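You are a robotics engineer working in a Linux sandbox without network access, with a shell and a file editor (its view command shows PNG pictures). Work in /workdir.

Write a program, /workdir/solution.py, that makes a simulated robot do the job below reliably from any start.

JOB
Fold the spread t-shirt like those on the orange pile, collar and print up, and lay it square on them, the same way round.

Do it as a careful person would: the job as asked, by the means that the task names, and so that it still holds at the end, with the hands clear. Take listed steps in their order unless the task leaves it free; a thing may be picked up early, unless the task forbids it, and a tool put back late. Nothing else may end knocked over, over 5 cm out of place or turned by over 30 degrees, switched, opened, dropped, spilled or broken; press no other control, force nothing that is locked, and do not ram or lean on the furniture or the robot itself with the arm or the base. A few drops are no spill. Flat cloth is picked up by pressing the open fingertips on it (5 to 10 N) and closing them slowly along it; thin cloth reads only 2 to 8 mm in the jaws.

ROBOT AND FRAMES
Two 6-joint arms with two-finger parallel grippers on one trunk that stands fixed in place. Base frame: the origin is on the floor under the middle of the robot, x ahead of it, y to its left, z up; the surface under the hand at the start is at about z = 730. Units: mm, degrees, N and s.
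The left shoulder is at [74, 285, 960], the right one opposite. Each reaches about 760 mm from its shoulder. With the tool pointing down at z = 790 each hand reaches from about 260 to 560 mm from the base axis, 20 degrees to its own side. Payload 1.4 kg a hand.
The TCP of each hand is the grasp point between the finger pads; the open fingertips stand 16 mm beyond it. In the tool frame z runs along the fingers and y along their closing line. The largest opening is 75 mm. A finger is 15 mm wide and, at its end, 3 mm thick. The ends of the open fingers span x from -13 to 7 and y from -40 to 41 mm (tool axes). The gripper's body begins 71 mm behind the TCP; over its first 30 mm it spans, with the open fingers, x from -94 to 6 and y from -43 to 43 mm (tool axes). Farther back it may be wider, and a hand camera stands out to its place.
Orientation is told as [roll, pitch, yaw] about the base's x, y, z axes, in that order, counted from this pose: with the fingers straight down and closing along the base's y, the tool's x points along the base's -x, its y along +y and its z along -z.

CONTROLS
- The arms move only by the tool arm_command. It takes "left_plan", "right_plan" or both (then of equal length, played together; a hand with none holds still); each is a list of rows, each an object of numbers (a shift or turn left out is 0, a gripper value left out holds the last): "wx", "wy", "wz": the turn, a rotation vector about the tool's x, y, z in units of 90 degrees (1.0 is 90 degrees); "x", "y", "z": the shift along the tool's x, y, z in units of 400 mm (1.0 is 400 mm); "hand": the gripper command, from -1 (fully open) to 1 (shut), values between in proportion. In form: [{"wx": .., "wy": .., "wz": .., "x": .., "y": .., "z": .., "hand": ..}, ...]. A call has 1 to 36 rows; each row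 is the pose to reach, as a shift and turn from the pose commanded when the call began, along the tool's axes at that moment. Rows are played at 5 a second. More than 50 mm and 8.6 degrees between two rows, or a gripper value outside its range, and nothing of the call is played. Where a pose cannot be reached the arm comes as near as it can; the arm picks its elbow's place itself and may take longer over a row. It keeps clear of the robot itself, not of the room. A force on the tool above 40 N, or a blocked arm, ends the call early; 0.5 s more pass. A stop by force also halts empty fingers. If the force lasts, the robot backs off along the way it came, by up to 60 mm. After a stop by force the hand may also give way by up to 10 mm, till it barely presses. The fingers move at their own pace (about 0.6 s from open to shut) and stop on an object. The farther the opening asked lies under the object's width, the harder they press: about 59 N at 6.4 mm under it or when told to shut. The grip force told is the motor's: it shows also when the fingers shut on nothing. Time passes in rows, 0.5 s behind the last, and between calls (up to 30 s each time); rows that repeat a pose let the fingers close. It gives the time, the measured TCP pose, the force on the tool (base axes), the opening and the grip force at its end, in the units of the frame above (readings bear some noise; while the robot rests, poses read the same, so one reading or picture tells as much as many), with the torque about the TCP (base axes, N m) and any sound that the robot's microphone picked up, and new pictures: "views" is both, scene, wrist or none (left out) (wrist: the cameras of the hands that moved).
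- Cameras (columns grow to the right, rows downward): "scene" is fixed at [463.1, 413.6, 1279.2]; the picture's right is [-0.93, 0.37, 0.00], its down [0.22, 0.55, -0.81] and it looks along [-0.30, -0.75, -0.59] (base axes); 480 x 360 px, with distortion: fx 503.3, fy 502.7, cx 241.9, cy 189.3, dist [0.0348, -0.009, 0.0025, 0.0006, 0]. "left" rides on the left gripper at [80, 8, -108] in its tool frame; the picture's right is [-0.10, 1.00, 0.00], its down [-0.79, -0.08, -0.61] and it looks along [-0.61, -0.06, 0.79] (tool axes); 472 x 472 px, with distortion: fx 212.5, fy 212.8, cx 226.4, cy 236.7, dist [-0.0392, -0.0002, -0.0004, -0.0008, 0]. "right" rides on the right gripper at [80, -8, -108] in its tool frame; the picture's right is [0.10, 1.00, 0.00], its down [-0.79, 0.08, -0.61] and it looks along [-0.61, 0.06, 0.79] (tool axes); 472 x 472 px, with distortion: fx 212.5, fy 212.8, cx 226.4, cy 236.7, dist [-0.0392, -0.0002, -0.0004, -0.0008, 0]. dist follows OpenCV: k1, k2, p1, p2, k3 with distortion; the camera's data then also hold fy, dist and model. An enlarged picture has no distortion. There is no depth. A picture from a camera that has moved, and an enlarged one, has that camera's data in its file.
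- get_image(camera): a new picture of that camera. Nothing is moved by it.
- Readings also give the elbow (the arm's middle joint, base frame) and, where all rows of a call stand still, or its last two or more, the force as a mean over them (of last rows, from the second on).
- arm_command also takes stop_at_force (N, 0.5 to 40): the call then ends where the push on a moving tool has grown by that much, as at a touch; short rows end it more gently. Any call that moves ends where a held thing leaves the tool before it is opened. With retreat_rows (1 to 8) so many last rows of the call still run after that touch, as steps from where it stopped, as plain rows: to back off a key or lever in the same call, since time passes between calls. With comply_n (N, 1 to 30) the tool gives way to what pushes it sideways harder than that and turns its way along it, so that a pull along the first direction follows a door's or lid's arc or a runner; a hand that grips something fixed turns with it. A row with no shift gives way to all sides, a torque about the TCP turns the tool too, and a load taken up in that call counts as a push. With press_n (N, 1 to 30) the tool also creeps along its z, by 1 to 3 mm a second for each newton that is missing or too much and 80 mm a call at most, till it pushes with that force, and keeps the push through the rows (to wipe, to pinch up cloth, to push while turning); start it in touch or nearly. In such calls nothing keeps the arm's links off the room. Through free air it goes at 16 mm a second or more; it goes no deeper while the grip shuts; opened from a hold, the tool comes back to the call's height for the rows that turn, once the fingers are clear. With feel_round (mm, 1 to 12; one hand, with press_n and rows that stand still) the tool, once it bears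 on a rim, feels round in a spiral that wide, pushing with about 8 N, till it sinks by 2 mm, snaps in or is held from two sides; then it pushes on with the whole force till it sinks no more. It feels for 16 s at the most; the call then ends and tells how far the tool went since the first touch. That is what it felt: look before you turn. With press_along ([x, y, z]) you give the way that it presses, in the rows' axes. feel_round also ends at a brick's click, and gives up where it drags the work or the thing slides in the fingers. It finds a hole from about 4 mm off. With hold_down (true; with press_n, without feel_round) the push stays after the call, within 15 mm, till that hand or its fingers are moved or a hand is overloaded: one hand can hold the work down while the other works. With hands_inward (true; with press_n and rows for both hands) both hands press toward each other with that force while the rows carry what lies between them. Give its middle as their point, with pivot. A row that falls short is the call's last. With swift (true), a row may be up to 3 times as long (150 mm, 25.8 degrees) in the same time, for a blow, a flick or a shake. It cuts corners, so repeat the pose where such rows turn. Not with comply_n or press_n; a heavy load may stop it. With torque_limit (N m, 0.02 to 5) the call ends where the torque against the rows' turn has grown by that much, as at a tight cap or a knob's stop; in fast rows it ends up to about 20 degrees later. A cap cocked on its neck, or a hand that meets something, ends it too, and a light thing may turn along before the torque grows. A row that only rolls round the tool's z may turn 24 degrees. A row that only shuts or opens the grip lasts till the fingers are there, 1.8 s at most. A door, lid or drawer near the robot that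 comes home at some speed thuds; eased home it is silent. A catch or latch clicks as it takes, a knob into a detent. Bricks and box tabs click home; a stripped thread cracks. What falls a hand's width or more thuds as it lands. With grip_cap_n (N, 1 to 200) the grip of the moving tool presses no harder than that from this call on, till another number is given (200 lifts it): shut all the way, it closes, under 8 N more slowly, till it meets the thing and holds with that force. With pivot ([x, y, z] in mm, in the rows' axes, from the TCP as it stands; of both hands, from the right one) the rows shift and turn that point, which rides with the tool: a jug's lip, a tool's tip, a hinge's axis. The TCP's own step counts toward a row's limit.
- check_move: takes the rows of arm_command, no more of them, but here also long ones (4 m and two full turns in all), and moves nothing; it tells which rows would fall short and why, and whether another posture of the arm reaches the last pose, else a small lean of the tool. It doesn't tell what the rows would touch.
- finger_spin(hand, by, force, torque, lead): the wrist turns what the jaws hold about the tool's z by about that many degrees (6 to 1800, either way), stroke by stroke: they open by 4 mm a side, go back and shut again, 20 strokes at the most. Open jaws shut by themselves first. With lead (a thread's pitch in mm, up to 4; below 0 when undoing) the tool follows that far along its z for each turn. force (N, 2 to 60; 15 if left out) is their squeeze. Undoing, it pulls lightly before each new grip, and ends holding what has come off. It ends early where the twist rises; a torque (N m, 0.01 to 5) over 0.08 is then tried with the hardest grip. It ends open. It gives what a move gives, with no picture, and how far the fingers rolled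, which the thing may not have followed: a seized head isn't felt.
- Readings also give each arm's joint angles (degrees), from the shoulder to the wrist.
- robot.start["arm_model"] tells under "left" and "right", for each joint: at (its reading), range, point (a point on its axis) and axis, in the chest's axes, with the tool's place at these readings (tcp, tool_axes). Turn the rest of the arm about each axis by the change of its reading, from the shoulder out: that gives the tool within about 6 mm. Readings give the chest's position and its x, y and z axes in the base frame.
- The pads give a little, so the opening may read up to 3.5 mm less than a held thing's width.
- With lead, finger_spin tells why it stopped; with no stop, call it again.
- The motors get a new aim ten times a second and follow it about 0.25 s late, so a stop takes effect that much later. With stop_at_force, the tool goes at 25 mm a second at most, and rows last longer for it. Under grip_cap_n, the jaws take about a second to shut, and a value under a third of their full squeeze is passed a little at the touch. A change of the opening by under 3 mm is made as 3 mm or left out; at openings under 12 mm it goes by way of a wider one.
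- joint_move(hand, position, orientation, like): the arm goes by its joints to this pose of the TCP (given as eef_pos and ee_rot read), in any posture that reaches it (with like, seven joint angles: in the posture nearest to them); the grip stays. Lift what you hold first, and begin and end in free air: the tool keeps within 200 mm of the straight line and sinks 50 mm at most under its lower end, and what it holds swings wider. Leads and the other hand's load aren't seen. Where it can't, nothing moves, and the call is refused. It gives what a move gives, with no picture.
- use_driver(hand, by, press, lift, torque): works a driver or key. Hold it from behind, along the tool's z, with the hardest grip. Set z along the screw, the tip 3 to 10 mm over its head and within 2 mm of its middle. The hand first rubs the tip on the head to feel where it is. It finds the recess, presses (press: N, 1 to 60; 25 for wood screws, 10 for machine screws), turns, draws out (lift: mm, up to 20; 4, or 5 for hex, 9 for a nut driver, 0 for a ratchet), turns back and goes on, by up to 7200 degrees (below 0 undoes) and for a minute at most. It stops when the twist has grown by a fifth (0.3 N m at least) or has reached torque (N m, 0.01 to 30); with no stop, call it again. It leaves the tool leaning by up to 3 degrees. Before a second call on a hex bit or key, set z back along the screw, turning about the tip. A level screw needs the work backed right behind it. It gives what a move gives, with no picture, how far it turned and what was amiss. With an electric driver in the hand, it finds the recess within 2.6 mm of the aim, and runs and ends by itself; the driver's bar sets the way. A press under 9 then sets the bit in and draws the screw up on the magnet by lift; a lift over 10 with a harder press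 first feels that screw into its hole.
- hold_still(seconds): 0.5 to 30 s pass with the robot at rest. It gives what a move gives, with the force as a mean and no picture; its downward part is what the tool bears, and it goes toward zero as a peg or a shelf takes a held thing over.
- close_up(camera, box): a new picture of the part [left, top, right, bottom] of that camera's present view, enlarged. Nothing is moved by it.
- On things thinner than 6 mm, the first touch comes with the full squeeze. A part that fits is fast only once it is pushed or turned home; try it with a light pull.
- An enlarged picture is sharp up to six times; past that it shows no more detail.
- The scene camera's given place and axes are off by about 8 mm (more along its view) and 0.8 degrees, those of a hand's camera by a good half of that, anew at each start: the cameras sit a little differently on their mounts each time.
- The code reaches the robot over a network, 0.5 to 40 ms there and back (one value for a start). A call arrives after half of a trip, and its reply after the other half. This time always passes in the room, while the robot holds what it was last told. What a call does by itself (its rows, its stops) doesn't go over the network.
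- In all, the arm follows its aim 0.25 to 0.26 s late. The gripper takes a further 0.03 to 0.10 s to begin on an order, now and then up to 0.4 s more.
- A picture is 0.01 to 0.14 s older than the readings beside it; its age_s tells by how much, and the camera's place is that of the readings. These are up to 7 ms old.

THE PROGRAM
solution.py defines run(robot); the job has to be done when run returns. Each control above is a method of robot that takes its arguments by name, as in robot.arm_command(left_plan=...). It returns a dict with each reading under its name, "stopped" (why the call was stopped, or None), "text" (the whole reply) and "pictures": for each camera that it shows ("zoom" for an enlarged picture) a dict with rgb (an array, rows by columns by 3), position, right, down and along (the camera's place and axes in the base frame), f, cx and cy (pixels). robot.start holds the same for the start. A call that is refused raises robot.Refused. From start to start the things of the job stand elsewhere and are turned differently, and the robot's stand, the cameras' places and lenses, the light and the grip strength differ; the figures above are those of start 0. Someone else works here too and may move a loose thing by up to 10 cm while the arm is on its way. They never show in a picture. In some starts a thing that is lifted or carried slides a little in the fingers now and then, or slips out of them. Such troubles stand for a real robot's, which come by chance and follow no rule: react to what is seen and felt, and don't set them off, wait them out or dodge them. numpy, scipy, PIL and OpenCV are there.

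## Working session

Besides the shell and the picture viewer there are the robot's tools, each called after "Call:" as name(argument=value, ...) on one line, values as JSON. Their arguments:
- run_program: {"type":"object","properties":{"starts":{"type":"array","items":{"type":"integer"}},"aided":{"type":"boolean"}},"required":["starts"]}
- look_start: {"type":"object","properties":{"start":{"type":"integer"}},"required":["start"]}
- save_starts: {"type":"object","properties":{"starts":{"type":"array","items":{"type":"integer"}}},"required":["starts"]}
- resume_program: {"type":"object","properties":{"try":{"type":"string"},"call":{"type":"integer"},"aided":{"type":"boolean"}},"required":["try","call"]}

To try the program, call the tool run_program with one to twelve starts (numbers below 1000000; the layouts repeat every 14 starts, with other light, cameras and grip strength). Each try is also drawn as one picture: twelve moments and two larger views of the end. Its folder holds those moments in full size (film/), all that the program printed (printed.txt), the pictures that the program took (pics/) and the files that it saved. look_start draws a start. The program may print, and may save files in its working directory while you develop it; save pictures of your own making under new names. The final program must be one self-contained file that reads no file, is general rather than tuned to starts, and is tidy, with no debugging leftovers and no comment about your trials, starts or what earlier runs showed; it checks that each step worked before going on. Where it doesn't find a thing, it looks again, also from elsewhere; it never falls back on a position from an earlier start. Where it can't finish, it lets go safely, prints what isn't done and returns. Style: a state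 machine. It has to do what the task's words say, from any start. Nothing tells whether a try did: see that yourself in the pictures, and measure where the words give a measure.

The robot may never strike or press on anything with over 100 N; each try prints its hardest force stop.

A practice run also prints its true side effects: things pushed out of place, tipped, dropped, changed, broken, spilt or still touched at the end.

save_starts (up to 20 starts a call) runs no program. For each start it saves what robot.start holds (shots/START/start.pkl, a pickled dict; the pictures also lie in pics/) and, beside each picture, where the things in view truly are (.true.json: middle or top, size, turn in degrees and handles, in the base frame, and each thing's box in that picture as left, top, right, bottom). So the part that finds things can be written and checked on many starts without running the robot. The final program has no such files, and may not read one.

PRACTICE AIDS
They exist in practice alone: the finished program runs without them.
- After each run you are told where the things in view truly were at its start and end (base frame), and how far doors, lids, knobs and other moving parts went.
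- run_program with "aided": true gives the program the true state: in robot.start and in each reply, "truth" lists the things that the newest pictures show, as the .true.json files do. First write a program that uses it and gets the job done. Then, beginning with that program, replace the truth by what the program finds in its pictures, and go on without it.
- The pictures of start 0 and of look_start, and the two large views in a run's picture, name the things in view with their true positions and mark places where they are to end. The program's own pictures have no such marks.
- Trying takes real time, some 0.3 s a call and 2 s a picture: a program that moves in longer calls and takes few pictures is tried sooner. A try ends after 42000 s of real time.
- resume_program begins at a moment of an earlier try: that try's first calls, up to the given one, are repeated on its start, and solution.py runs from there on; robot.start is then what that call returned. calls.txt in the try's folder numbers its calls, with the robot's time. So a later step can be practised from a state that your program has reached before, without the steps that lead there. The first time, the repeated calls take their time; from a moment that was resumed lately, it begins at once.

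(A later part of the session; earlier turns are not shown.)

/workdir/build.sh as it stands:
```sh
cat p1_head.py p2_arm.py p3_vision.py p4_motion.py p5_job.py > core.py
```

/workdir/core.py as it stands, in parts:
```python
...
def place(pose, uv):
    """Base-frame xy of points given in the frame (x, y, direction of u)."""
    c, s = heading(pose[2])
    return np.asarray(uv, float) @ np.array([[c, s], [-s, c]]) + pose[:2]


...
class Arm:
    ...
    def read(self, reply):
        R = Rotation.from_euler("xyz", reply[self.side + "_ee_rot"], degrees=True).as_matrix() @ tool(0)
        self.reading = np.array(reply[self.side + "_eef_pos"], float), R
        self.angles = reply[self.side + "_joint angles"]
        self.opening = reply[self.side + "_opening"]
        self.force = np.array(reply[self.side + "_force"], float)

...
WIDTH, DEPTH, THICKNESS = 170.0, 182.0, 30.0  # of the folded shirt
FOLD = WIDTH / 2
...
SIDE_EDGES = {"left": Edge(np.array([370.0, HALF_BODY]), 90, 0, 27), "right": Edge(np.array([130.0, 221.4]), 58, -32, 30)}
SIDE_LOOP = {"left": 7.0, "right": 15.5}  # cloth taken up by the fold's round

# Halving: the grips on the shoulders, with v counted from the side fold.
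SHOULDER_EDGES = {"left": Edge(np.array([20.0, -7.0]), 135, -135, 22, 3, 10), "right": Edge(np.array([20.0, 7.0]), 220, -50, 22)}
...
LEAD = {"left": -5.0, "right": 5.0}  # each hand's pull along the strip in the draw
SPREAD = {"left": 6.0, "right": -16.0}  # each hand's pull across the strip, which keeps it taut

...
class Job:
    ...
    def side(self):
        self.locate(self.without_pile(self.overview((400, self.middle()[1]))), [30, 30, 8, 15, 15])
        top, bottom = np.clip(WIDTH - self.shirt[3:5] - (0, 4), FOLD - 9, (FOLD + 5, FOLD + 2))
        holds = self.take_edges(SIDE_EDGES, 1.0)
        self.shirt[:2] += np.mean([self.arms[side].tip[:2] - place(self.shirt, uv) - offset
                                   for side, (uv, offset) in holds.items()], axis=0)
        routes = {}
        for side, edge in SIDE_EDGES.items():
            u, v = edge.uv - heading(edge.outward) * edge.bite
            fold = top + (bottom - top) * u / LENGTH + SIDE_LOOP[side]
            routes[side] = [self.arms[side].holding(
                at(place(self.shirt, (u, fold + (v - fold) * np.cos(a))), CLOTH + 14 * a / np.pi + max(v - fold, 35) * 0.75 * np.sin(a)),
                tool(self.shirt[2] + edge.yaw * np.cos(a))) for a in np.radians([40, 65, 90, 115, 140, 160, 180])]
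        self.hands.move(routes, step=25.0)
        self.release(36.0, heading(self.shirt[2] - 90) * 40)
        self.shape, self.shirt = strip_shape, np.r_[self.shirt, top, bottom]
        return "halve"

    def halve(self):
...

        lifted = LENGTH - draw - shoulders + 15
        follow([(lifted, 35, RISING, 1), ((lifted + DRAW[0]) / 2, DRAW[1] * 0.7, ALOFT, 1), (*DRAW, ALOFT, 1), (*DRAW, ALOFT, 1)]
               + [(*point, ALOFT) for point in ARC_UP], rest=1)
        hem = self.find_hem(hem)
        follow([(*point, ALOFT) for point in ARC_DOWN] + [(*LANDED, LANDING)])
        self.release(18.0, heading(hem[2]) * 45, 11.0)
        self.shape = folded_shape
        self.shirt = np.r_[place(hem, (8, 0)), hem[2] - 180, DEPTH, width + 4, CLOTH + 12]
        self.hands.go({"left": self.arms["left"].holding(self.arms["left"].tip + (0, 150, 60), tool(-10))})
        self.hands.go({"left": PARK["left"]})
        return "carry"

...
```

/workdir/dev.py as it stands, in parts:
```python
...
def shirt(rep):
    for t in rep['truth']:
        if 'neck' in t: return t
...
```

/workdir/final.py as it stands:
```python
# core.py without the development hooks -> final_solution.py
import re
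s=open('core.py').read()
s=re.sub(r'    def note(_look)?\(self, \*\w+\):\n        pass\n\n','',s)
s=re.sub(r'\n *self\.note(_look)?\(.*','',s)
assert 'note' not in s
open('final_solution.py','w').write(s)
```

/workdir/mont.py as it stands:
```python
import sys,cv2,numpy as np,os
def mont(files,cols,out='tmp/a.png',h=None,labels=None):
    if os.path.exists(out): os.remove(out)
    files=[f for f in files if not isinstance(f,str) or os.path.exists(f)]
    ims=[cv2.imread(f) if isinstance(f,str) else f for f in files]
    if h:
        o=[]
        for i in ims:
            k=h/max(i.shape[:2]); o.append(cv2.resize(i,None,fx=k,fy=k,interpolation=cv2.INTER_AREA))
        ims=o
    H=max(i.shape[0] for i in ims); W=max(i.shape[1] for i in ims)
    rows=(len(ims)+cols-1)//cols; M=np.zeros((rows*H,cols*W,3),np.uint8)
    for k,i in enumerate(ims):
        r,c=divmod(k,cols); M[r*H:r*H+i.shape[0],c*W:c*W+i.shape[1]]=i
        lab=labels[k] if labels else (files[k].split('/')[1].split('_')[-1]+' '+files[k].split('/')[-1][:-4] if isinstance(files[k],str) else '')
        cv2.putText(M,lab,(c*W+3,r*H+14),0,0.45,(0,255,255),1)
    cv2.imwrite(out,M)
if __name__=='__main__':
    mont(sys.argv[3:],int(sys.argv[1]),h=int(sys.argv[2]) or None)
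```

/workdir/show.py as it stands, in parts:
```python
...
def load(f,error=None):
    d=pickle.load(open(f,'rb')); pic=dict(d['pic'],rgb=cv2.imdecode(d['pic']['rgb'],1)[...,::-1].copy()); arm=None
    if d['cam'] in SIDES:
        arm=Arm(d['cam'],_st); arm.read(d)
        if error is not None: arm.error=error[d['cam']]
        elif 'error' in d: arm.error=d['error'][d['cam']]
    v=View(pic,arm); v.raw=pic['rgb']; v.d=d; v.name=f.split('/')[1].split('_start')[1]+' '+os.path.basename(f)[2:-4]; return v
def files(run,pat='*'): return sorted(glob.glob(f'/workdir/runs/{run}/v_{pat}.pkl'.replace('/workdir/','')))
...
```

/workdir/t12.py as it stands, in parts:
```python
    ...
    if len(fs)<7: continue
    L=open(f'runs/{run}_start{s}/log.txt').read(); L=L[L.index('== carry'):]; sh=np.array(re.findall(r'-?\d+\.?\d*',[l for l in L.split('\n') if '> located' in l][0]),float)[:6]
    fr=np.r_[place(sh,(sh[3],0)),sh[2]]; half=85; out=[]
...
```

View /workdir/tmp/a.png

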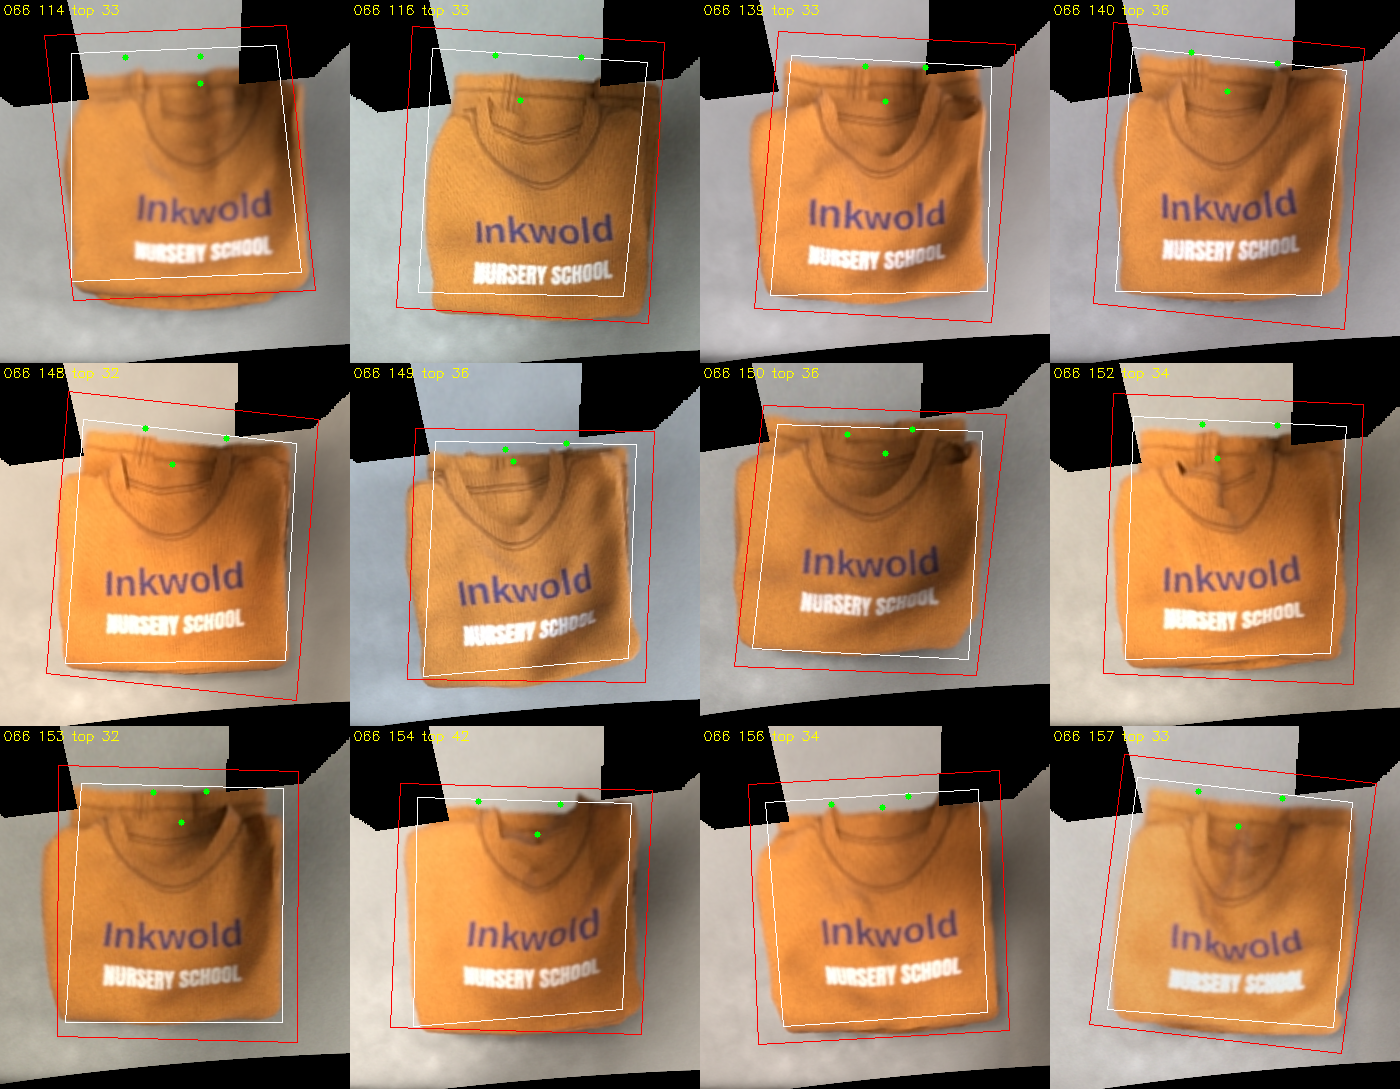

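```bash
cd /workdir && for r in 050 066; do for d in runs/${r}_start*; do echo ${d#runs/} $(awk '/== halve/,/== carry/' $d/log.txt | grep "> located" | head -1| sed 's/.*\[//; s/\].*//') '|' $(awk '/== carry/,/== lay/' $d/log.txt | grep -E "> located|> bite" | sed 's/  > located//; s/\] .*//; s/\[//' | tr '\n' ' ') $(awk '/== carry/,/== lay/' $d/log.txt | grep -oE "op [0-9.]+/[0-9]+" | tail -2| tr '\n' ' '); done; done; cat > t59.py <<'E'
# bundle, bite, hang and end for some starts: t59.py RUN starts
from show import *
run=sys.argv[1]; ims=[];lab=[]
for s in sys.argv[2:]:
    d=f'{run}_start{s}'; c=files(d,'*carry_right')
    for f in [c[2],c[5],c[6]]+files(d,'*lay_right')+files(d,'*inspect_right')[-1:]:
        ims.append(cv2.resize(load(f).raw[0:290,80:380,::-1],(258,250))); lab.append(s)
mont(ims,6,labels=lab)
E
python t59.py 066 149 154 156 148 152
```

```text
050_start148 481.3 -103.4 90.2 86.2 84.2 83.2 86.9 | 485.4 125.5 -86. 190.8 178.8 745.5 > bite 17.26 1.31 op 3.2/58 op 3.2/58
050_start149 471.8 -102.1 86.7 85.6 80.1 81.5 92.9 | 453.2 123.4 -81.2 186.3 180.1 745.5 > bite 19.35 2.41 op 5.0/8 op 4.7/7
050_start150 472.6 -103. 86. 95.2 86.6 82.7 66.9 | 520.3 121.4 -95.8 190.6 179.5 745.4 > bite 18.77 2.77 op 4.5/9 op 4.5/8
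050_start151 490.9 -107.8 88. 77.9 73.3 103.5 95.4 | 480.9 119.8 -86. 186.3 188.2 745.5 > bite 19.28 4.58 op 4.5/6 op 4.5/7
050_start152 492.8 -112.6 91.1 92.5 80.1 77.6 83. | 490.2 120.7 -81.6 182.2 187.8 745.6 > bite 19.7 5.19 op 4.6/6 op 3.5/53
050_start153 503.5 -109.8 91.6 90.3 82. 74.7 83.9 | 493.6 122. -86.8 190.5 178.5 745.4 > bite 18.19 2.88 op 4.6/9 op 4.4/8
050_start154 497.5 -119.9 91.7 88.9 81.1 86.3 90.3 | 471.1 138.5 -85.7 193.3 185.8 745.7 > bite 18.7 3.02 op 4.8/12 op 4.8/10
050_start155 499.4 -113.9 91.8 85.1 79.5 88.4 88.3 | 471.4 127.8 -83.3 192.6 182.5 745.6 > bite 17.2 3.14 op 4.3/12 op 4.3/10
050_start156 503.4 -115.5 95. 77.7 98.4 76.2 83.5 |
050_start157 498.3 -103.8 92.8 86.2 82.4 85.1 85.1 | 457.7 130.4 -75.1 188.1 178.2 745.3 > bite 18.3 -0.91 op 5.0/9 op 4.8/8
050_start158 501.9 -104.5 92.6 87.7 89.6 77.5 90.3 | 461.3 121.4 -75.8 188.8 183.7 745.3 > bite 19.83 -0.88 op 3.6/56 op 3.5/56
050_start159 491.5 -110.7 90.5 88.3 83.3 85.7 86.1 | 499.8 120.2 -86.9 187.1 185.6 745.5 > bite 16.96 5.46 op 4.5/8 op 4.4/8
066_start114 495.1 -120.9 91.1 81. 85.1 95.2 87.1 | 463.3 134.7 -78.8 190.3 189.8 745.6 > bite 18.51 4.91 op 4.4/12 op 4.4/10
066_start116 496.1 -110.4 92.7 86.1 94.6 69.7 78. | 448.2 113.1 -81.6 185. 172.6 745.3 > bite 20.8 4.01 op 7.0/9 op 6.8/8
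066_start139 479.8 -101.9 88.7 90.8 86.7 77.1 75.7 | 469.2 122.6 -88.3 190.8 183.8 745.5 > bite 17.89 3.38 op 3.8/56 op 3.5/56
066_start140 483.5 -112.9 89.9 89.5 82.6 73. 87.9 | 465.2 120.5 -84. 186.7 181. 745.5 > bite 19.27 4.41 op 5.0/11 op 4.7/9
066_start148 505.8 -106.5 93.3 88.1 79.2 74.9 92.9 | 441.9 121.2 -78.8 187.1 180.8 745.5 > bite 18.18 2.82 op 4.9/15 op 4.7/13
066_start149 476.8 -97.3 86.9 90.2 77.6 76.8 84.7 | 463.2 129.2 -82.4 187. 174.8 745.3 > bite 19.0 5.03 op 4.7/9 op 4.3/8
066_start150 485.2 -107.2 87.7 87.1 83.5 97.1 80.6 | 491.2 130.6 -83.4 185.1 189.6 745.5 > bite 17.63 3.83 op 4.8/8 op 4.5/7
066_start152 496.6 -112.2 92.3 89.9 86.2 76.6 81.9 | 463.5 130.5 -83.4 187.9 181.2 745.4 > bite 17.32 5.05 op 4.9/11 op 4.6/8
066_start153 510.4 -111.3 93.3 89.8 86.1 84.4 79.8 | 489.6 121.2 -83.3 187.3 186.5 745.5 > bite 18.04 4.13 op 4.8/9 op 4.6/8
066_start154 512.4 -113.6 93.5 89.2 80. 79.2 91.5 | 425.4 140.6 -67.3 181. 184.8 745.5 > bite 17.73 0.98 op 4.2/13 op 4.2/12
066_start156 521.7 -112.9 94.7 78.6 85. 82.3 90. | 457.3 118.9 -71.6 188.9 181. 745.5 > bite 16.77 1.61 op 5.7/10 op 5.1/8
066_start157 495.8 -106.7 92.3 84.8 91. 88.6 88.3 | 469.3 115.3 -82.3 187.8 186. 745.3 > bite 19.02 3.5 op 4.5/10 op 4.2/10
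```

View /workdir/tmp/a.png

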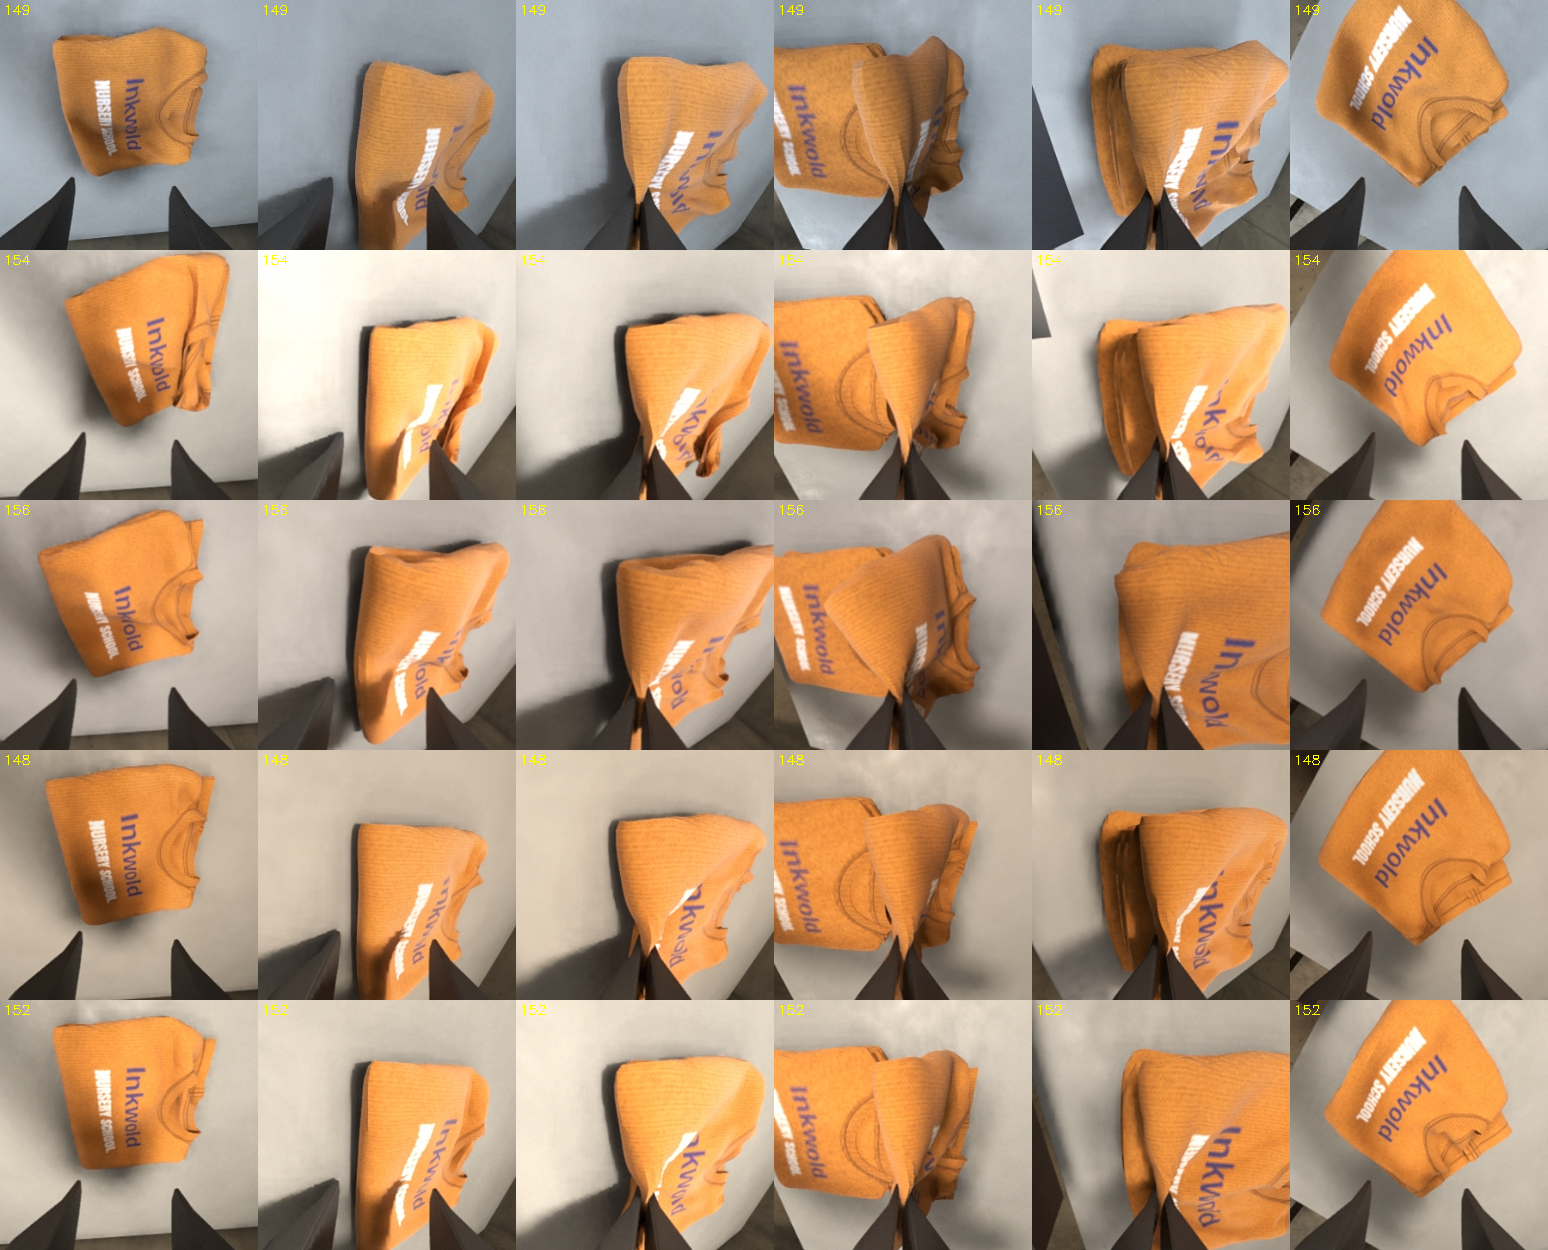

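```bash
cd /workdir && for d in runs/066_start*; do echo == ${d#runs/} $(grep "> grips" $d/log.txt) $(grep "> hem" $d/log.txt); awk '/> hem/,/== carry/' $d/log.txt | sed -n '2,8p' | cut -c1-175 | grep -v "op 1[78].*/0 $" | head -5; done
```

```text
== 066_start114 > grips [39.5 68. ] [-2.2 5. ] [ 36.5 -54.7] [-18.8 2.6] > hem [488.3 102.6 90.4] [1.2 2.6 0.2] [1.] 90
  #108 t120.8 r1071 l tip[423,71,754] err[1,1,1] told[-5,6,-12] F[1,0,2] op 2.2/53 | r tip[561,73,755] err[-5,-1,2] told[0,1,-17] F[0,-1,2] op 3.3/13 
      T mid [480  16 742] top 771 neck [501  61 759] hem [432 105 496 107] slv [448  35 446 -19]
      T mid [480  14 742] top 770 neck [503  74 763] hem [433 105 495 108] slv [448  34 448 -21]
      T mid [484  28 742] top 771 neck [485 114 742] hem [422 113 482 123] slv [447  42 458 -14]
== 066_start116 > grips [36.9 45.2] [-2.6 3.8] [ 34.3 -61.1] [-18.5 -0.2] > hem [465.6 92. 97.4] [-28.9 -8. 4.8] [1.] 99
  #106 t112.6 r952 l tip[411,55,752] err[1,1,-1] told[-3,5,-9] F[0,1,2] op 2.9/55 | r tip[530,68,753] err[-7,-4,0] told[3,4,-15] F[0,0,2] op 2.4/56 
      T mid [468  14 743] top 771 neck [463  56 765] hem [429 100 490 112] slv [420  37 464 -24]
      T mid [469  15 743] top 780 neck [464  51 768] hem [430 102 491 114] slv [421  36 466 -23]
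      T mid [469  16 743] top 769 neck [451 104 737] hem [430 103 491 114] slv [421  36 466 -23]
== 066_start139 > grips [36.1 58.3] [-8. 4.6] [ 41.6 -65.9] [-17.7 1.2] > hem [474.5 97.8 90.4] [-16.1 -2.2 1.6] [1.] 101
  #106 t114.7 r929 l tip[407,70,755] err[4,0,2] told[-7,6,-12] F[1,-1,2] op 2.6/57 | r tip[546,69,755] err[-4,3,3] told[0,-4,-18] F[-1,-1,2] op 2.9/56 
      T mid [470   4 743] top 776 neck [475  56 769] hem [459  96 504  94] slv [436  29 464 -13]
      T mid [471   4 742] top 778 neck [476  48 763] hem [461  97 505  95] slv [436  29 465 -13]
      T mid [474   8 742] top 767 neck [476  98 743] hem [461 100 505  99] slv [438  31 469 -11]
== 066_start140 > grips [36.6 48.2] [1.3 3.6] [ 34.9 -59.5] [-12.2 5.8] > hem [481.1 96.5 91.4] [-5.4 -3.5 0. ] [0.9] 95
  #107 t118.2 r1002 l tip[420,63,752] err[1,-1,-1] told[-4,7,-11] F[1,-1,2] op 3.4/18 | r tip[541,67,753] err[-8,-2,0] told[3,2,-15] F[1,0,1] op 2.4/59 
      T mid [474  15 743] top 770 neck [475  60 765] hem [437 106 503 107] slv [440  55 459 -34]
      T mid [475  16 743] top 783 neck [475  64 770] hem [438 108 503 110] slv [440  57 461 -33]
      T mid [475  17 743] top 770 neck [470 101 736] hem [437 109 503 110] slv [439  57 461 -33]
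== 066_start148 > grips [34.7 49.2] [1.5 3.1] [ 38.5 -64.9] [-8.4 6.1] > hem [464.5 95. 98.8] [-29.1 -5. 3.6] [1.] 97
  #116 t131.2 r1101 l tip[408,57,753] err[0,0,-1] told[-3,7,-10] F[0,0,2] op 2.9/58 | r tip[537,73,754] err[-6,-2,1] told[7,5,-8] F[-7,-5,3] op 4.0/9 
      T mid [464  11 742] top 772 neck [462  48 765] hem [421 100 482 101] slv [427  36 470   2]
      T mid [465  11 742] top 771 neck [465  47 765] hem [422 101 484 103] slv [428  37 471   3]
      T mid [466  11 743] top 774 neck [462  51 768] hem [422 101 485 104] slv [427  37 471   2]
      T mid [465  15 742] top 765 neck [446 102 740] hem [419 103 481 108] slv [426  38 471   5]
== 066_start149 > grips [38.7 58.8] [-6.1 1.8] [ 39.5 -63.1] [-14.9 0.4] > hem [479. 103.9 88.5] [-10. 3.9 0.1] [1.] 99
  #107 t117.1 r1019 l tip[408,77,753] err[1,0,0] told[-4,5,-11] F[0,0,1] op 2.2/56 | r tip[544,69,754] err[-6,-2,2] told[3,2,-15] F[0,1,2] op 3.6/11 
      T mid [483  17 744] top 773 neck [476  45 765] hem [464  99 509 105] slv [441  52 479 -26]
      T mid [485  18 744] top 775 neck [479  41 765] hem [464 101 510 109] slv [443  53 481 -23]
      T mid [485  21 744] top 772 neck [470 115 745] hem [465 102 510 109] slv [441  55 481 -23]
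== 066_start150 > grips [38.4 73.7] [-3.4 1.5] [ 40.9 -63. ] [-6. 6.6] > hem [503.6 95.8 83.2] [11.6 -4.2 -3.6] [0.9] 81
  #105 t114.0 r939 l tip[429,76,755] err[3,0,2] told[-6,7,-14] F[2,-2,2] op 2.1/55 | r tip[576,54,754] err[-7,-1,2] told[8,3,-10] F[-9,-4,2] op 3.9/15 
      T mid [502  14 744] top 787 neck [509  47 764] hem [483 100 527 108] slv [481  36 487  -4]
      T mid [503  16 744] top 787 neck [511  48 765] hem [484 101 528 111] slv [482  37 489  -2]
      T mid [505  15 744] top 787 neck [514  34 767] hem [485 102 529 111] slv [482  37 490  -2]
      T mid [505  22 744] top 786 neck [505 116 743] hem [481 107 523 118] slv [482  40 492   1]
== 066_start152 > grips [33.9 54.9] [-6.5 1.6] [ 37.3 -63.2] [-14.5 -1.1] > hem [481.5 105. 91.5] [-10.6 5. -1.5] [1.] 93
  #105 t116.6 r1000 l tip[417,74,754] err[3,-1,1] told[-6,8,-11] F[0,0,4] op 3.8/15 | r tip[550,76,755] err[-5,1,2] told[0,-1,-17] F[-2,-1,3] op 3.2/18 
      T mid [478  23 742] top 772 neck [477  72 763] hem [448 111 508 117] slv [441  52 484  13]
      T mid [478  21 742] top 781 neck [477  72 767] hem [448 112 509 117] slv [441  52 484  13]
      T mid [477  26 742] top 765 neck [460 106 748] hem [444 115 507 121] slv [439  53 485  15]
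== 066_start153 > grips [38.2 64. ] [-4.4 2. ] [ 40.2 -66.1] [-12.4 4.1] > hem [498.8 99.6 92.6] [-2.4 -0.4 -0.6] [1.] 88
  #104 t121.2 r1053 l tip[430,67,754] err[2,0,1] told[-5,7,-12] F[0,-1,2] op 3.2/8 | r tip[575,74,756] err[-5,2,3] told[0,-2,-18] F[-3,0,2] op 4.0/13 
      T mid [501   1 743] top 774 neck [506  68 762] hem [479  89 520  93] slv [476  26 497 -19]
      T mid [503   1 743] top 779 neck [508  73 764] hem [480  90 521  94] slv [477  26 498 -19]
      T mid [503   4 742] top 768 neck [499  95 737] hem [479  92 519  97] slv [476  27 499 -18]
== 066_start154 > grips [33.6 55.3] [1.8 3.4] [ 38.6 -67.4] [-1.9 7. ] > hem [469.4 101. 98.6] [-29. 1. 3.5] [1.] 98
  #109 t123.5 r1055 l tip[411,61,755] err[3,-3,1] told[-6,9,-12] F[1,-1,4] op 2.2/59 | r tip[548,81,756] err[-4,0,3] told[6,3,-9] F[-3,-2,2] op 2.6/59 
      T mid [460  43 742] top 770 neck [466  56 760] hem [414 120 473 131] slv [419  71 454  58]
      T mid [462  44 743] top 778 neck [468  52 760] hem [415 121 473 133] slv [422  72 456  59]
      T mid [458  52 743] top 781 neck [461 105 765] hem [406 124 460 139] slv [414  76 451  65]
== 066_start156 > grips [40.4 64.6] [-5.7 9.7] [ 34.9 -52.9] [-8.7 9.5] > hem [479.4 100.9 98.5] [-22.5 0.9 3.7] [0.9] 95
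  #106 t118.1 r964 l tip[412,60,751] err[-4,2,-2] told[0,5,-9] F[1,-1,2] op 1.8/54 | r tip[552,81,755] err[-1,-3,2] told[0,5,-12] F[-3,-1,1] op 3.3/13 
      T mid [493  11 743] top 782 neck [497  59 765] hem [442  89 501 111] slv [449  28 460 -30]
      T mid [494  12 743] top 781 neck [500  66 767] hem [441  89 502 114] slv [450  29 461 -30]
      T mid [493  16 743] top 774 neck [484 103 736] hem [436  88 498 116] slv [448  29 462 -28]
== 066_start157 > grips [37.6 64. ] [-0.5 10.5] [ 34.9 -58.5] [-21.8 1.2] > hem [475.4 94.5 96. ] [-12. -5.5 4.2] [1.] 97
  #106 t111.6 r919 l tip[414,58,753] err[3,2,0] told[-6,5,-11] F[2,-1,2] op 2.5/54 | r tip[543,73,750] err[-11,-1,-3] told[11,4,-5] F[-8,-5,2] op 4.0/12 
      T mid [479   7 743] top 775 neck [475  66 766] hem [430  89 500  98] slv [474  11 453 -39]
      T mid [486   8 743] top 775 neck [481  71 764] hem [436  92 505 101] slv [479  14 461 -39]
      T mid [485  10 743] top 773 neck [475 105 738] hem [436  94 504 103] slv [479  14 461 -39]
```

```bash
cd /workdir && python - <<'E'
s=open('p5_job.py').read()
s=s.replace("top, bottom = np.clip(WIDTH - self.shirt[3:5] - (0, 4), FOLD - 9, (FOLD + 5, FOLD + 2))",
            "top, bottom = np.clip(STRIP_WIDTHS - self.shirt[3:5], FOLD - 10, FOLD + 4)")
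s=s.replace('''SIDE_LOOP = {"left": 7.0, "right": 15.5}  # cloth taken up by the fold's round
''','''SIDE_LOOP = {"left": 7.0, "right": 15.5}  # cloth taken up by the fold's round
STRIP_WIDTHS = np.array([WIDTH - 6, WIDTH - 1])  # at the shoulders, which widen when they are turned over, and at the hem
''')
s=s.replace('SPREAD = {"left": 6.0, "right": -16.0}','SPREAD = {"left": 3.0, "right": -19.0}')
s=s.replace("np.r_[place(hem, (8, 0)), hem[2] - 180,","np.r_[place(hem, (15, 0)), hem[2] - 180,")
open('p5_job.py','w').write(s)
E
sh build.sh && python final.py && python mock.py q 1 4 2>&1 | tail -4; cp tmp/sol_053.py solution.py; cp core.py tmp/core_067.py
```

```text
Done: the shirt lies on the pile, its size off by 3 mm and its edges by up to 2 mm
1 t=200 calls 132 pics 45 survey:62 shift:170 flip:80 side:54 halve:35 carry:291 lay:471 smooth:483 inspect:528
Done: the shirt lies on the pile, its size off by 3 mm and its edges by up to 3 mm
4 t=201 calls 131 pics 45 survey:47 shift:163 flip:69 side:55 halve:39 carry:300 lay:494 smooth:499 inspect:533
```

Call:
run_program(starts=[160,161,162,163,164,165,166,167,168,169,170,171], aided=true)

```text
start 160: the program ran to its end; ended at 231 s after 193 calls; force stops 0; side effects: none; picture: runs/067_start160/film.png
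truly, at the start (base frame, mm): orange t-shirt middle [501.0, 123.0, 732.0], its own corners (two of the hem, then the upper outer ends) [[678.0, -60.0, 732.0], [729.0, 237.0, 732.0], [440.0, 366.0, 733.0], [363.0, -87.0, 733.0]], the middle of its top edge [324.0, 153.0, 732.0], 100% lying open; folded orange t-shirt middle [412.0, -321.0, 781.0], turned -90.0 degrees; folded orange t-shirt middle [418.0, -323.0, 760.0], turned -89.0 degrees; folded orange t-shirt middle [412.0, -318.0, 740.0], turned -91.0 degrees
truly, at the end (base frame, mm): orange t-shirt middle [401.0, -317.0, 802.0], its own corners (two of the hem, then the upper outer ends) [[498.0, -291.0, 801.0], [500.0, -361.0, 801.0], [442.0, -290.0, 804.0], [376.0, -319.0, 796.0]], the middle of its top edge [489.0, -314.0, 801.0], 29% lying open; folded orange t-shirt middle [412.0, -321.0, 781.0], turned -90.0 degrees; folded orange t-shirt middle [418.0, -323.0, 760.0], turned -89.0 degrees; folded orange t-shirt middle [412.0, -318.0, 740.0], turned -91.0 degrees
Done: the shirt lies on the pile, its size off by 13 mm and its edges by up to 15 mm
end None t=231 real=1758

start 161: the program ran to its end; ended at 210 s after 182 calls; force stops 0; side effects: none; picture: runs/067_start161/film.png
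truly, at the start (base frame, mm): orange t-shirt middle [429.0, 78.0, 732.0], its own corners (two of the hem, then the upper outer ends) [[627.0, -81.0, 732.0], [641.0, 219.0, 732.0], [338.0, 312.0, 733.0], [318.0, -148.0, 733.0]], the middle of its top edge [249.0, 86.0, 732.0], 100% lying open; folded orange t-shirt middle [312.0, -371.0, 781.0], turned -90.0 degrees; folded orange t-shirt middle [318.0, -373.0, 760.0], turned -89.0 degrees; folded orange t-shirt middle [312.0, -368.0, 740.0], turned -91.0 degrees
truly, at the end (base frame, mm): orange t-shirt middle [308.0, -373.0, 802.0], its own corners (two of the hem, then the upper outer ends) [[399.0, -357.0, 800.0], [406.0, -413.0, 802.0], [339.0, -341.0, 804.0], [268.0, -365.0, 798.0]], the middle of its top edge [393.0, -362.0, 801.0], 29% lying open; folded orange t-shirt middle [312.0, -371.0, 781.0], turned -90.0 degrees; folded orange t-shirt middle [318.0, -373.0, 760.0], turned -89.0 degrees; folded orange t-shirt middle [312.0, -368.0, 740.0], turned -91.0 degrees
Done: the shirt lies on the pile, its size off by 18 mm and its edges by up to 16 mm
end None t=210 real=1684

start 162: the program ran to its end; ended at 226 s after 194 calls; force stops 0; side effects: none; picture: runs/067_start162/film.png
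truly, at the start (base frame, mm): orange t-shirt middle [467.0, -4.0, 732.0], its own corners (two of the hem, then the upper outer ends) [[635.0, -195.0, 732.0], [700.0, 99.0, 732.0], [418.0, 242.0, 733.0], [319.0, -207.0, 733.0]], the middle of its top edge [291.0, 35.0, 732.0], 100% lying open; folded orange t-shirt middle [362.0, -421.0, 781.0], turned -90.0 degrees; folded orange t-shirt middle [368.0, -423.0, 760.0], turned -89.0 degrees; folded orange t-shirt middle [362.0, -418.0, 740.0], turned -91.0 degrees
truly, at the end (base frame, mm): orange t-shirt middle [345.0, -420.0, 802.0], its own corners (two of the hem, then the upper outer ends) [[450.0, -382.0, 802.0], [439.0, -438.0, 801.0], [379.0, -392.0, 798.0], [303.0, -390.0, 798.0]], the middle of its top edge [423.0, -422.0, 797.0], 30% lying open; folded orange t-shirt middle [362.0, -421.0, 781.0], turned -90.0 degrees; folded orange t-shirt middle [368.0, -423.0, 760.0], turned -89.0 degrees; folded orange t-shirt middle [362.0, -418.0, 740.0], turned -91.0 degrees
Done: the shirt lies on the pile, its size off by 17 mm and its edges by up to 16 mm
end None t=226 real=1814

start 163: the program ran to its end; ended at 205 s after 175 calls; force stops 0; side effects: none; picture: runs/067_start163/film.png
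truly, at the start (base frame, mm): orange t-shirt middle [432.0, -45.0, 732.0], its own corners (two of the hem, then the upper outer ends) [[616.0, -221.0, 732.0], [655.0, 78.0, 733.0], [362.0, 197.0, 733.0], [302.0, -260.0, 733.0]], the middle of its top edge [254.0, -21.0, 732.0], 100% lying open; folded orange t-shirt middle [312.0, -471.0, 781.0], turned -90.0 degrees; folded orange t-shirt middle [318.0, -473.0, 760.0], turned -89.0 degrees; folded orange t-shirt middle [312.0, -468.0, 740.0], turned -91.0 degrees
truly, at the end (base frame, mm): orange t-shirt middle [305.0, -474.0, 802.0], its own corners (two of the hem, then the upper outer ends) [[398.0, -446.0, 801.0], [390.0, -512.0, 798.0], [365.0, -455.0, 798.0], [269.0, -448.0, 797.0]], the middle of its top edge [401.0, -485.0, 798.0], 28% lying open; folded orange t-shirt middle [311.0, -473.0, 781.0], turned -90.0 degrees
Done: the shirt lies on the pile, its size off by 14 mm and its edges by up to 14 mm
end None t=205 real=1620

start 164: the program ran to its end; ended at 205 s after 179 calls; force stops 0; side effects: none; picture: runs/067_start164/film.png
truly, at the start (base frame, mm): orange t-shirt middle [481.0, -89.0, 732.0], its own corners (two of the hem, then the upper outer ends) [[695.0, -227.0, 732.0], [677.0, 73.0, 732.0], [366.0, 134.0, 733.0], [394.0, -325.0, 733.0]], the middle of its top edge [301.0, -100.0, 732.0], 100% lying open; folded orange t-shirt middle [362.0, -521.0, 781.0], turned -90.0 degrees; folded orange t-shirt middle [368.0, -523.0, 760.0], turned -89.0 degrees; folded orange t-shirt middle [362.0, -518.0, 740.0], turned -91.0 degrees
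truly, at the end (base frame, mm): orange t-shirt middle [350.0, -513.0, 802.0], its own corners (two of the hem, then the upper outer ends) [[446.0, -473.0, 801.0], [459.0, -528.0, 806.0], [386.0, -484.0, 799.0], [308.0, -466.0, 800.0]], the middle of its top edge [426.0, -523.0, 798.0], 31% lying open; folded orange t-shirt middle [362.0, -521.0, 781.0], turned -90.0 degrees; folded orange t-shirt middle [362.0, -518.0, 740.0], turned -91.0 degrees
Not done neatly: the shirt lies on the pile, its size off by 17 mm and its edges by up to 29 mm
end None t=205 real=1705

start 165: the program ran to its end; ended at 228 s after 190 calls; force stops 0; side effects: none; picture: runs/067_start165/film.png
truly, at the start (base frame, mm): orange t-shirt middle [479.0, 92.0, 732.0], its own corners (two of the hem, then the upper outer ends) [[618.0, -120.0, 732.0], [723.0, 162.0, 732.0], [465.0, 344.0, 733.0], [303.0, -88.0, 733.0]], the middle of its top edge [310.0, 156.0, 732.0], 100% lying open; folded orange t-shirt middle [362.0, -371.0, 781.0], turned -90.0 degrees; folded orange t-shirt middle [368.0, -373.0, 760.0], turned -89.0 degrees; folded orange t-shirt middle [362.0, -368.0, 740.0], turned -91.0 degrees
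truly, at the end (base frame, mm): orange t-shirt middle [348.0, -372.0, 802.0], its own corners (two of the hem, then the upper outer ends) [[448.0, -362.0, 810.0], [443.0, -400.0, 800.0], [372.0, -327.0, 810.0], [316.0, -355.0, 797.0]], the middle of its top edge [432.0, -372.0, 800.0], 29% lying open; folded orange t-shirt middle [361.0, -369.0, 781.0], turned -91.0 degrees; folded orange t-shirt middle [368.0, -371.0, 760.0], turned -90.0 degrees; folded orange t-shirt middle [362.0, -365.0, 740.0], turned -92.0 degrees
Done: the shirt lies on the pile, its size off by 10 mm and its edges by up to 11 mm
end None t=228 real=1710

start 166: the program ran to its end; ended at 210 s after 177 calls; force stops 0; side effects: none; picture: runs/067_start166/film.png
truly, at the start (base frame, mm): orange t-shirt middle [428.0, 1.0, 732.0], its own corners (two of the hem, then the upper outer ends) [[590.0, -195.0, 732.0], [664.0, 97.0, 732.0], [387.0, 249.0, 733.0], [274.0, -197.0, 733.0]], the middle of its top edge [254.0, 45.0, 732.0], 100% lying open; folded orange t-shirt middle [312.0, -421.0, 781.0], turned -90.0 degrees; folded orange t-shirt middle [318.0, -423.0, 760.0], turned -89.0 degrees; folded orange t-shirt middle [312.0, -418.0, 740.0], turned -91.0 degrees
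truly, at the end (base frame, mm): orange t-shirt middle [306.0, -426.0, 802.0], its own corners (two of the hem, then the upper outer ends) [[413.0, -388.0, 802.0], [414.0, -462.0, 800.0], [330.0, -389.0, 809.0], [286.0, -408.0, 796.0]], the middle of its top edge [385.0, -430.0, 798.0], 29% lying open; folded orange t-shirt middle [312.0, -421.0, 781.0], turned -90.0 degrees
Done: the shirt lies on the pile, its size off by 12 mm and its edges by up to 11 mm
end None t=210 real=1709

start 167: the program ran to its end; ended at 213 s after 176 calls; force stops 0; side effects: none; picture: runs/067_start167/film.png
truly, at the start (base frame, mm): orange t-shirt middle [374.0, -90.0, 732.0], its own corners (two of the hem, then the upper outer ends) [[575.0, -247.0, 732.0], [584.0, 54.0, 732.0], [280.0, 143.0, 733.0], [266.0, -317.0, 733.0]], the middle of its top edge [194.0, -85.0, 732.0], 100% lying open; folded orange t-shirt middle [312.0, -471.0, 781.0], turned -90.0 degrees; folded orange t-shirt middle [318.0, -473.0, 760.0], turned -89.0 degrees; folded orange t-shirt middle [312.0, -468.0, 740.0], turned -91.0 degrees
truly, at the end (base frame, mm): orange t-shirt middle [299.0, -460.0, 803.0], its own corners (two of the hem, then the upper outer ends) [[389.0, -444.0, 804.0], [383.0, -490.0, 797.0], [345.0, -434.0, 803.0], [251.0, -417.0, 804.0]], the middle of its top edge [391.0, -465.0, 797.0], 28% lying open; folded orange t-shirt middle [312.0, -471.0, 781.0], turned -90.0 degrees
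Done: the shirt lies on the pile, its size off by 19 mm and its edges by up to 24 mm
end None t=213 real=1703

start 168: the program ran to its end; ended at 238 s after 201 calls; force stops 0; side effects: none; picture: runs/067_start168/film.png
truly, at the start (base frame, mm): orange t-shirt middle [420.0, -46.0, 732.0], its own corners (two of the hem, then the upper outer ends) [[610.0, -215.0, 732.0], [639.0, 84.0, 733.0], [342.0, 193.0, 733.0], [297.0, -265.0, 733.0]], the middle of its top edge [241.0, -28.0, 732.0], 100% lying open; folded orange t-shirt middle [312.0, -521.0, 781.0], turned -90.0 degrees; folded orange t-shirt middle [318.0, -523.0, 760.0], turned -89.0 degrees; folded orange t-shirt middle [312.0, -518.0, 740.0], turned -91.0 degrees
truly, at the end (base frame, mm): orange t-shirt middle [296.0, -512.0, 802.0], its own corners (two of the hem, then the upper outer ends) [[398.0, -494.0, 802.0], [391.0, -542.0, 798.0], [330.0, -479.0, 803.0], [277.0, -516.0, 795.0]], the middle of its top edge [381.0, -512.0, 797.0], 28% lying open; folded orange t-shirt middle [311.0, -521.0, 781.0], turned -89.0 degrees; folded orange t-shirt middle [318.0, -522.0, 760.0], turned -88.0 degrees; folded orange t-shirt middle [312.0, -518.0, 740.0], turned -91.0 degrees
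flip: stopped in row 7 (right hand): the held thing left the tool; the commanded pose is now the measured one
Done: the shirt lies on the pile, its size off by 9 mm and its edges by up to 17 mm
end None t=238 real=1857

start 169: the program ran to its end; ended at 211 s after 178 calls; force stops 0; side effects: none; picture: runs/067_start169/film.png
truly, at the start (base frame, mm): orange t-shirt middle [494.0, 42.0, 732.0], its own corners (two of the hem, then the upper outer ends) [[702.0, -105.0, 732.0], [697.0, 196.0, 732.0], [389.0, 270.0, 733.0], [397.0, -190.0, 733.0]], the middle of its top edge [314.0, 39.0, 732.0], 100% lying open; folded orange t-shirt middle [412.0, -371.0, 781.0], turned -90.0 degrees; folded orange t-shirt middle [419.0, -373.0, 760.0], turned -89.0 degrees; folded orange t-shirt middle [413.0, -368.0, 740.0], turned -91.0 degrees
truly, at the end (base frame, mm): orange t-shirt middle [403.0, -367.0, 802.0], its own corners (two of the hem, then the upper outer ends) [[494.0, -349.0, 800.0], [494.0, -400.0, 797.0], [447.0, -330.0, 803.0], [365.0, -334.0, 800.0]], the middle of its top edge [494.0, -370.0, 797.0], 27% lying open; folded orange t-shirt middle [412.0, -371.0, 781.0], turned -90.0 degrees; folded orange t-shirt middle [419.0, -373.0, 760.0], turned -89.0 degrees; folded orange t-shirt middle [413.0, -368.0, 740.0], turned -91.0 degrees
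Done: the shirt lies on the pile, its size off by 11 mm and its edges by up to 14 mm
end None t=211 real=1585

start 170: the program ran to its end; ended at 213 s after 181 calls; force stops 0; side effects: none; picture: runs/067_start170/film.png
truly, at the start (base frame, mm): orange t-shirt middle [397.0, 90.0, 732.0], its own corners (two of the hem, then the upper outer ends) [[622.0, -29.0, 732.0], [578.0, 269.0, 732.0], [264.0, 303.0, 733.0], [331.0, -152.0, 733.0]], the middle of its top edge [219.0, 64.0, 732.0], 100% lying open; folded orange t-shirt middle [312.0, -321.0, 781.0], turned -90.0 degrees; folded orange t-shirt middle [318.0, -323.0, 760.0], turned -89.0 degrees; folded orange t-shirt middle [312.0, -318.0, 740.0], turned -91.0 degrees
truly, at the end (base frame, mm): orange t-shirt middle [308.0, -313.0, 803.0], its own corners (two of the hem, then the upper outer ends) [[386.0, -259.0, 802.0], [387.0, -311.0, 803.0], [338.0, -262.0, 806.0], [284.0, -320.0, 799.0]], the middle of its top edge [404.0, -303.0, 818.0], 26% lying open; folded orange t-shirt middle [312.0, -321.0, 781.0], turned -90.0 degrees; folded orange t-shirt middle [318.0, -323.0, 760.0], turned -89.0 degrees; folded orange t-shirt middle [312.0, -318.0, 740.0], turned -91.0 degrees
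Done: the shirt lies on the pile, its size off by 2 mm and its edges by up to 19 mm
end None t=213 real=1749

start 171: the program ran to its end; ended at 225 s after 191 calls; force stops 0; side effects: none; picture: runs/067_start171/film.png
truly, at the start (base frame, mm): orange t-shirt middle [526.0, 87.0, 732.0], its own corners (two of the hem, then the upper outer ends) [[709.0, -90.0, 732.0], [750.0, 209.0, 732.0], [458.0, 329.0, 733.0], [395.0, -127.0, 733.0]], the middle of its top edge [348.0, 112.0, 732.0], 100% lying open; folded orange t-shirt middle [412.0, -321.0, 781.0], turned -90.0 degrees; folded orange t-shirt middle [418.0, -323.0, 760.0], turned -89.0 degrees; folded orange t-shirt middle [412.0, -318.0, 740.0], turned -91.0 degrees
truly, at the end (base frame, mm): orange t-shirt middle [411.0, -321.0, 802.0], its own corners (two of the hem, then the upper outer ends) [[497.0, -290.0, 802.0], [496.0, -355.0, 799.0], [467.0, -293.0, 802.0], [383.0, -298.0, 797.0]], the middle of its top edge [506.0, -326.0, 796.0], 28% lying open; folded orange t-shirt middle [412.0, -321.0, 781.0], turned -90.0 degrees; folded orange t-shirt middle [418.0, -323.0, 760.0], turned -89.0 degrees; folded orange t-shirt middle [412.0, -318.0, 740.0], turned -91.0 degrees
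Done: the shirt lies on the pile, its size off by 14 mm and its edges by up to 13 mm
end None t=225 real=1741
```

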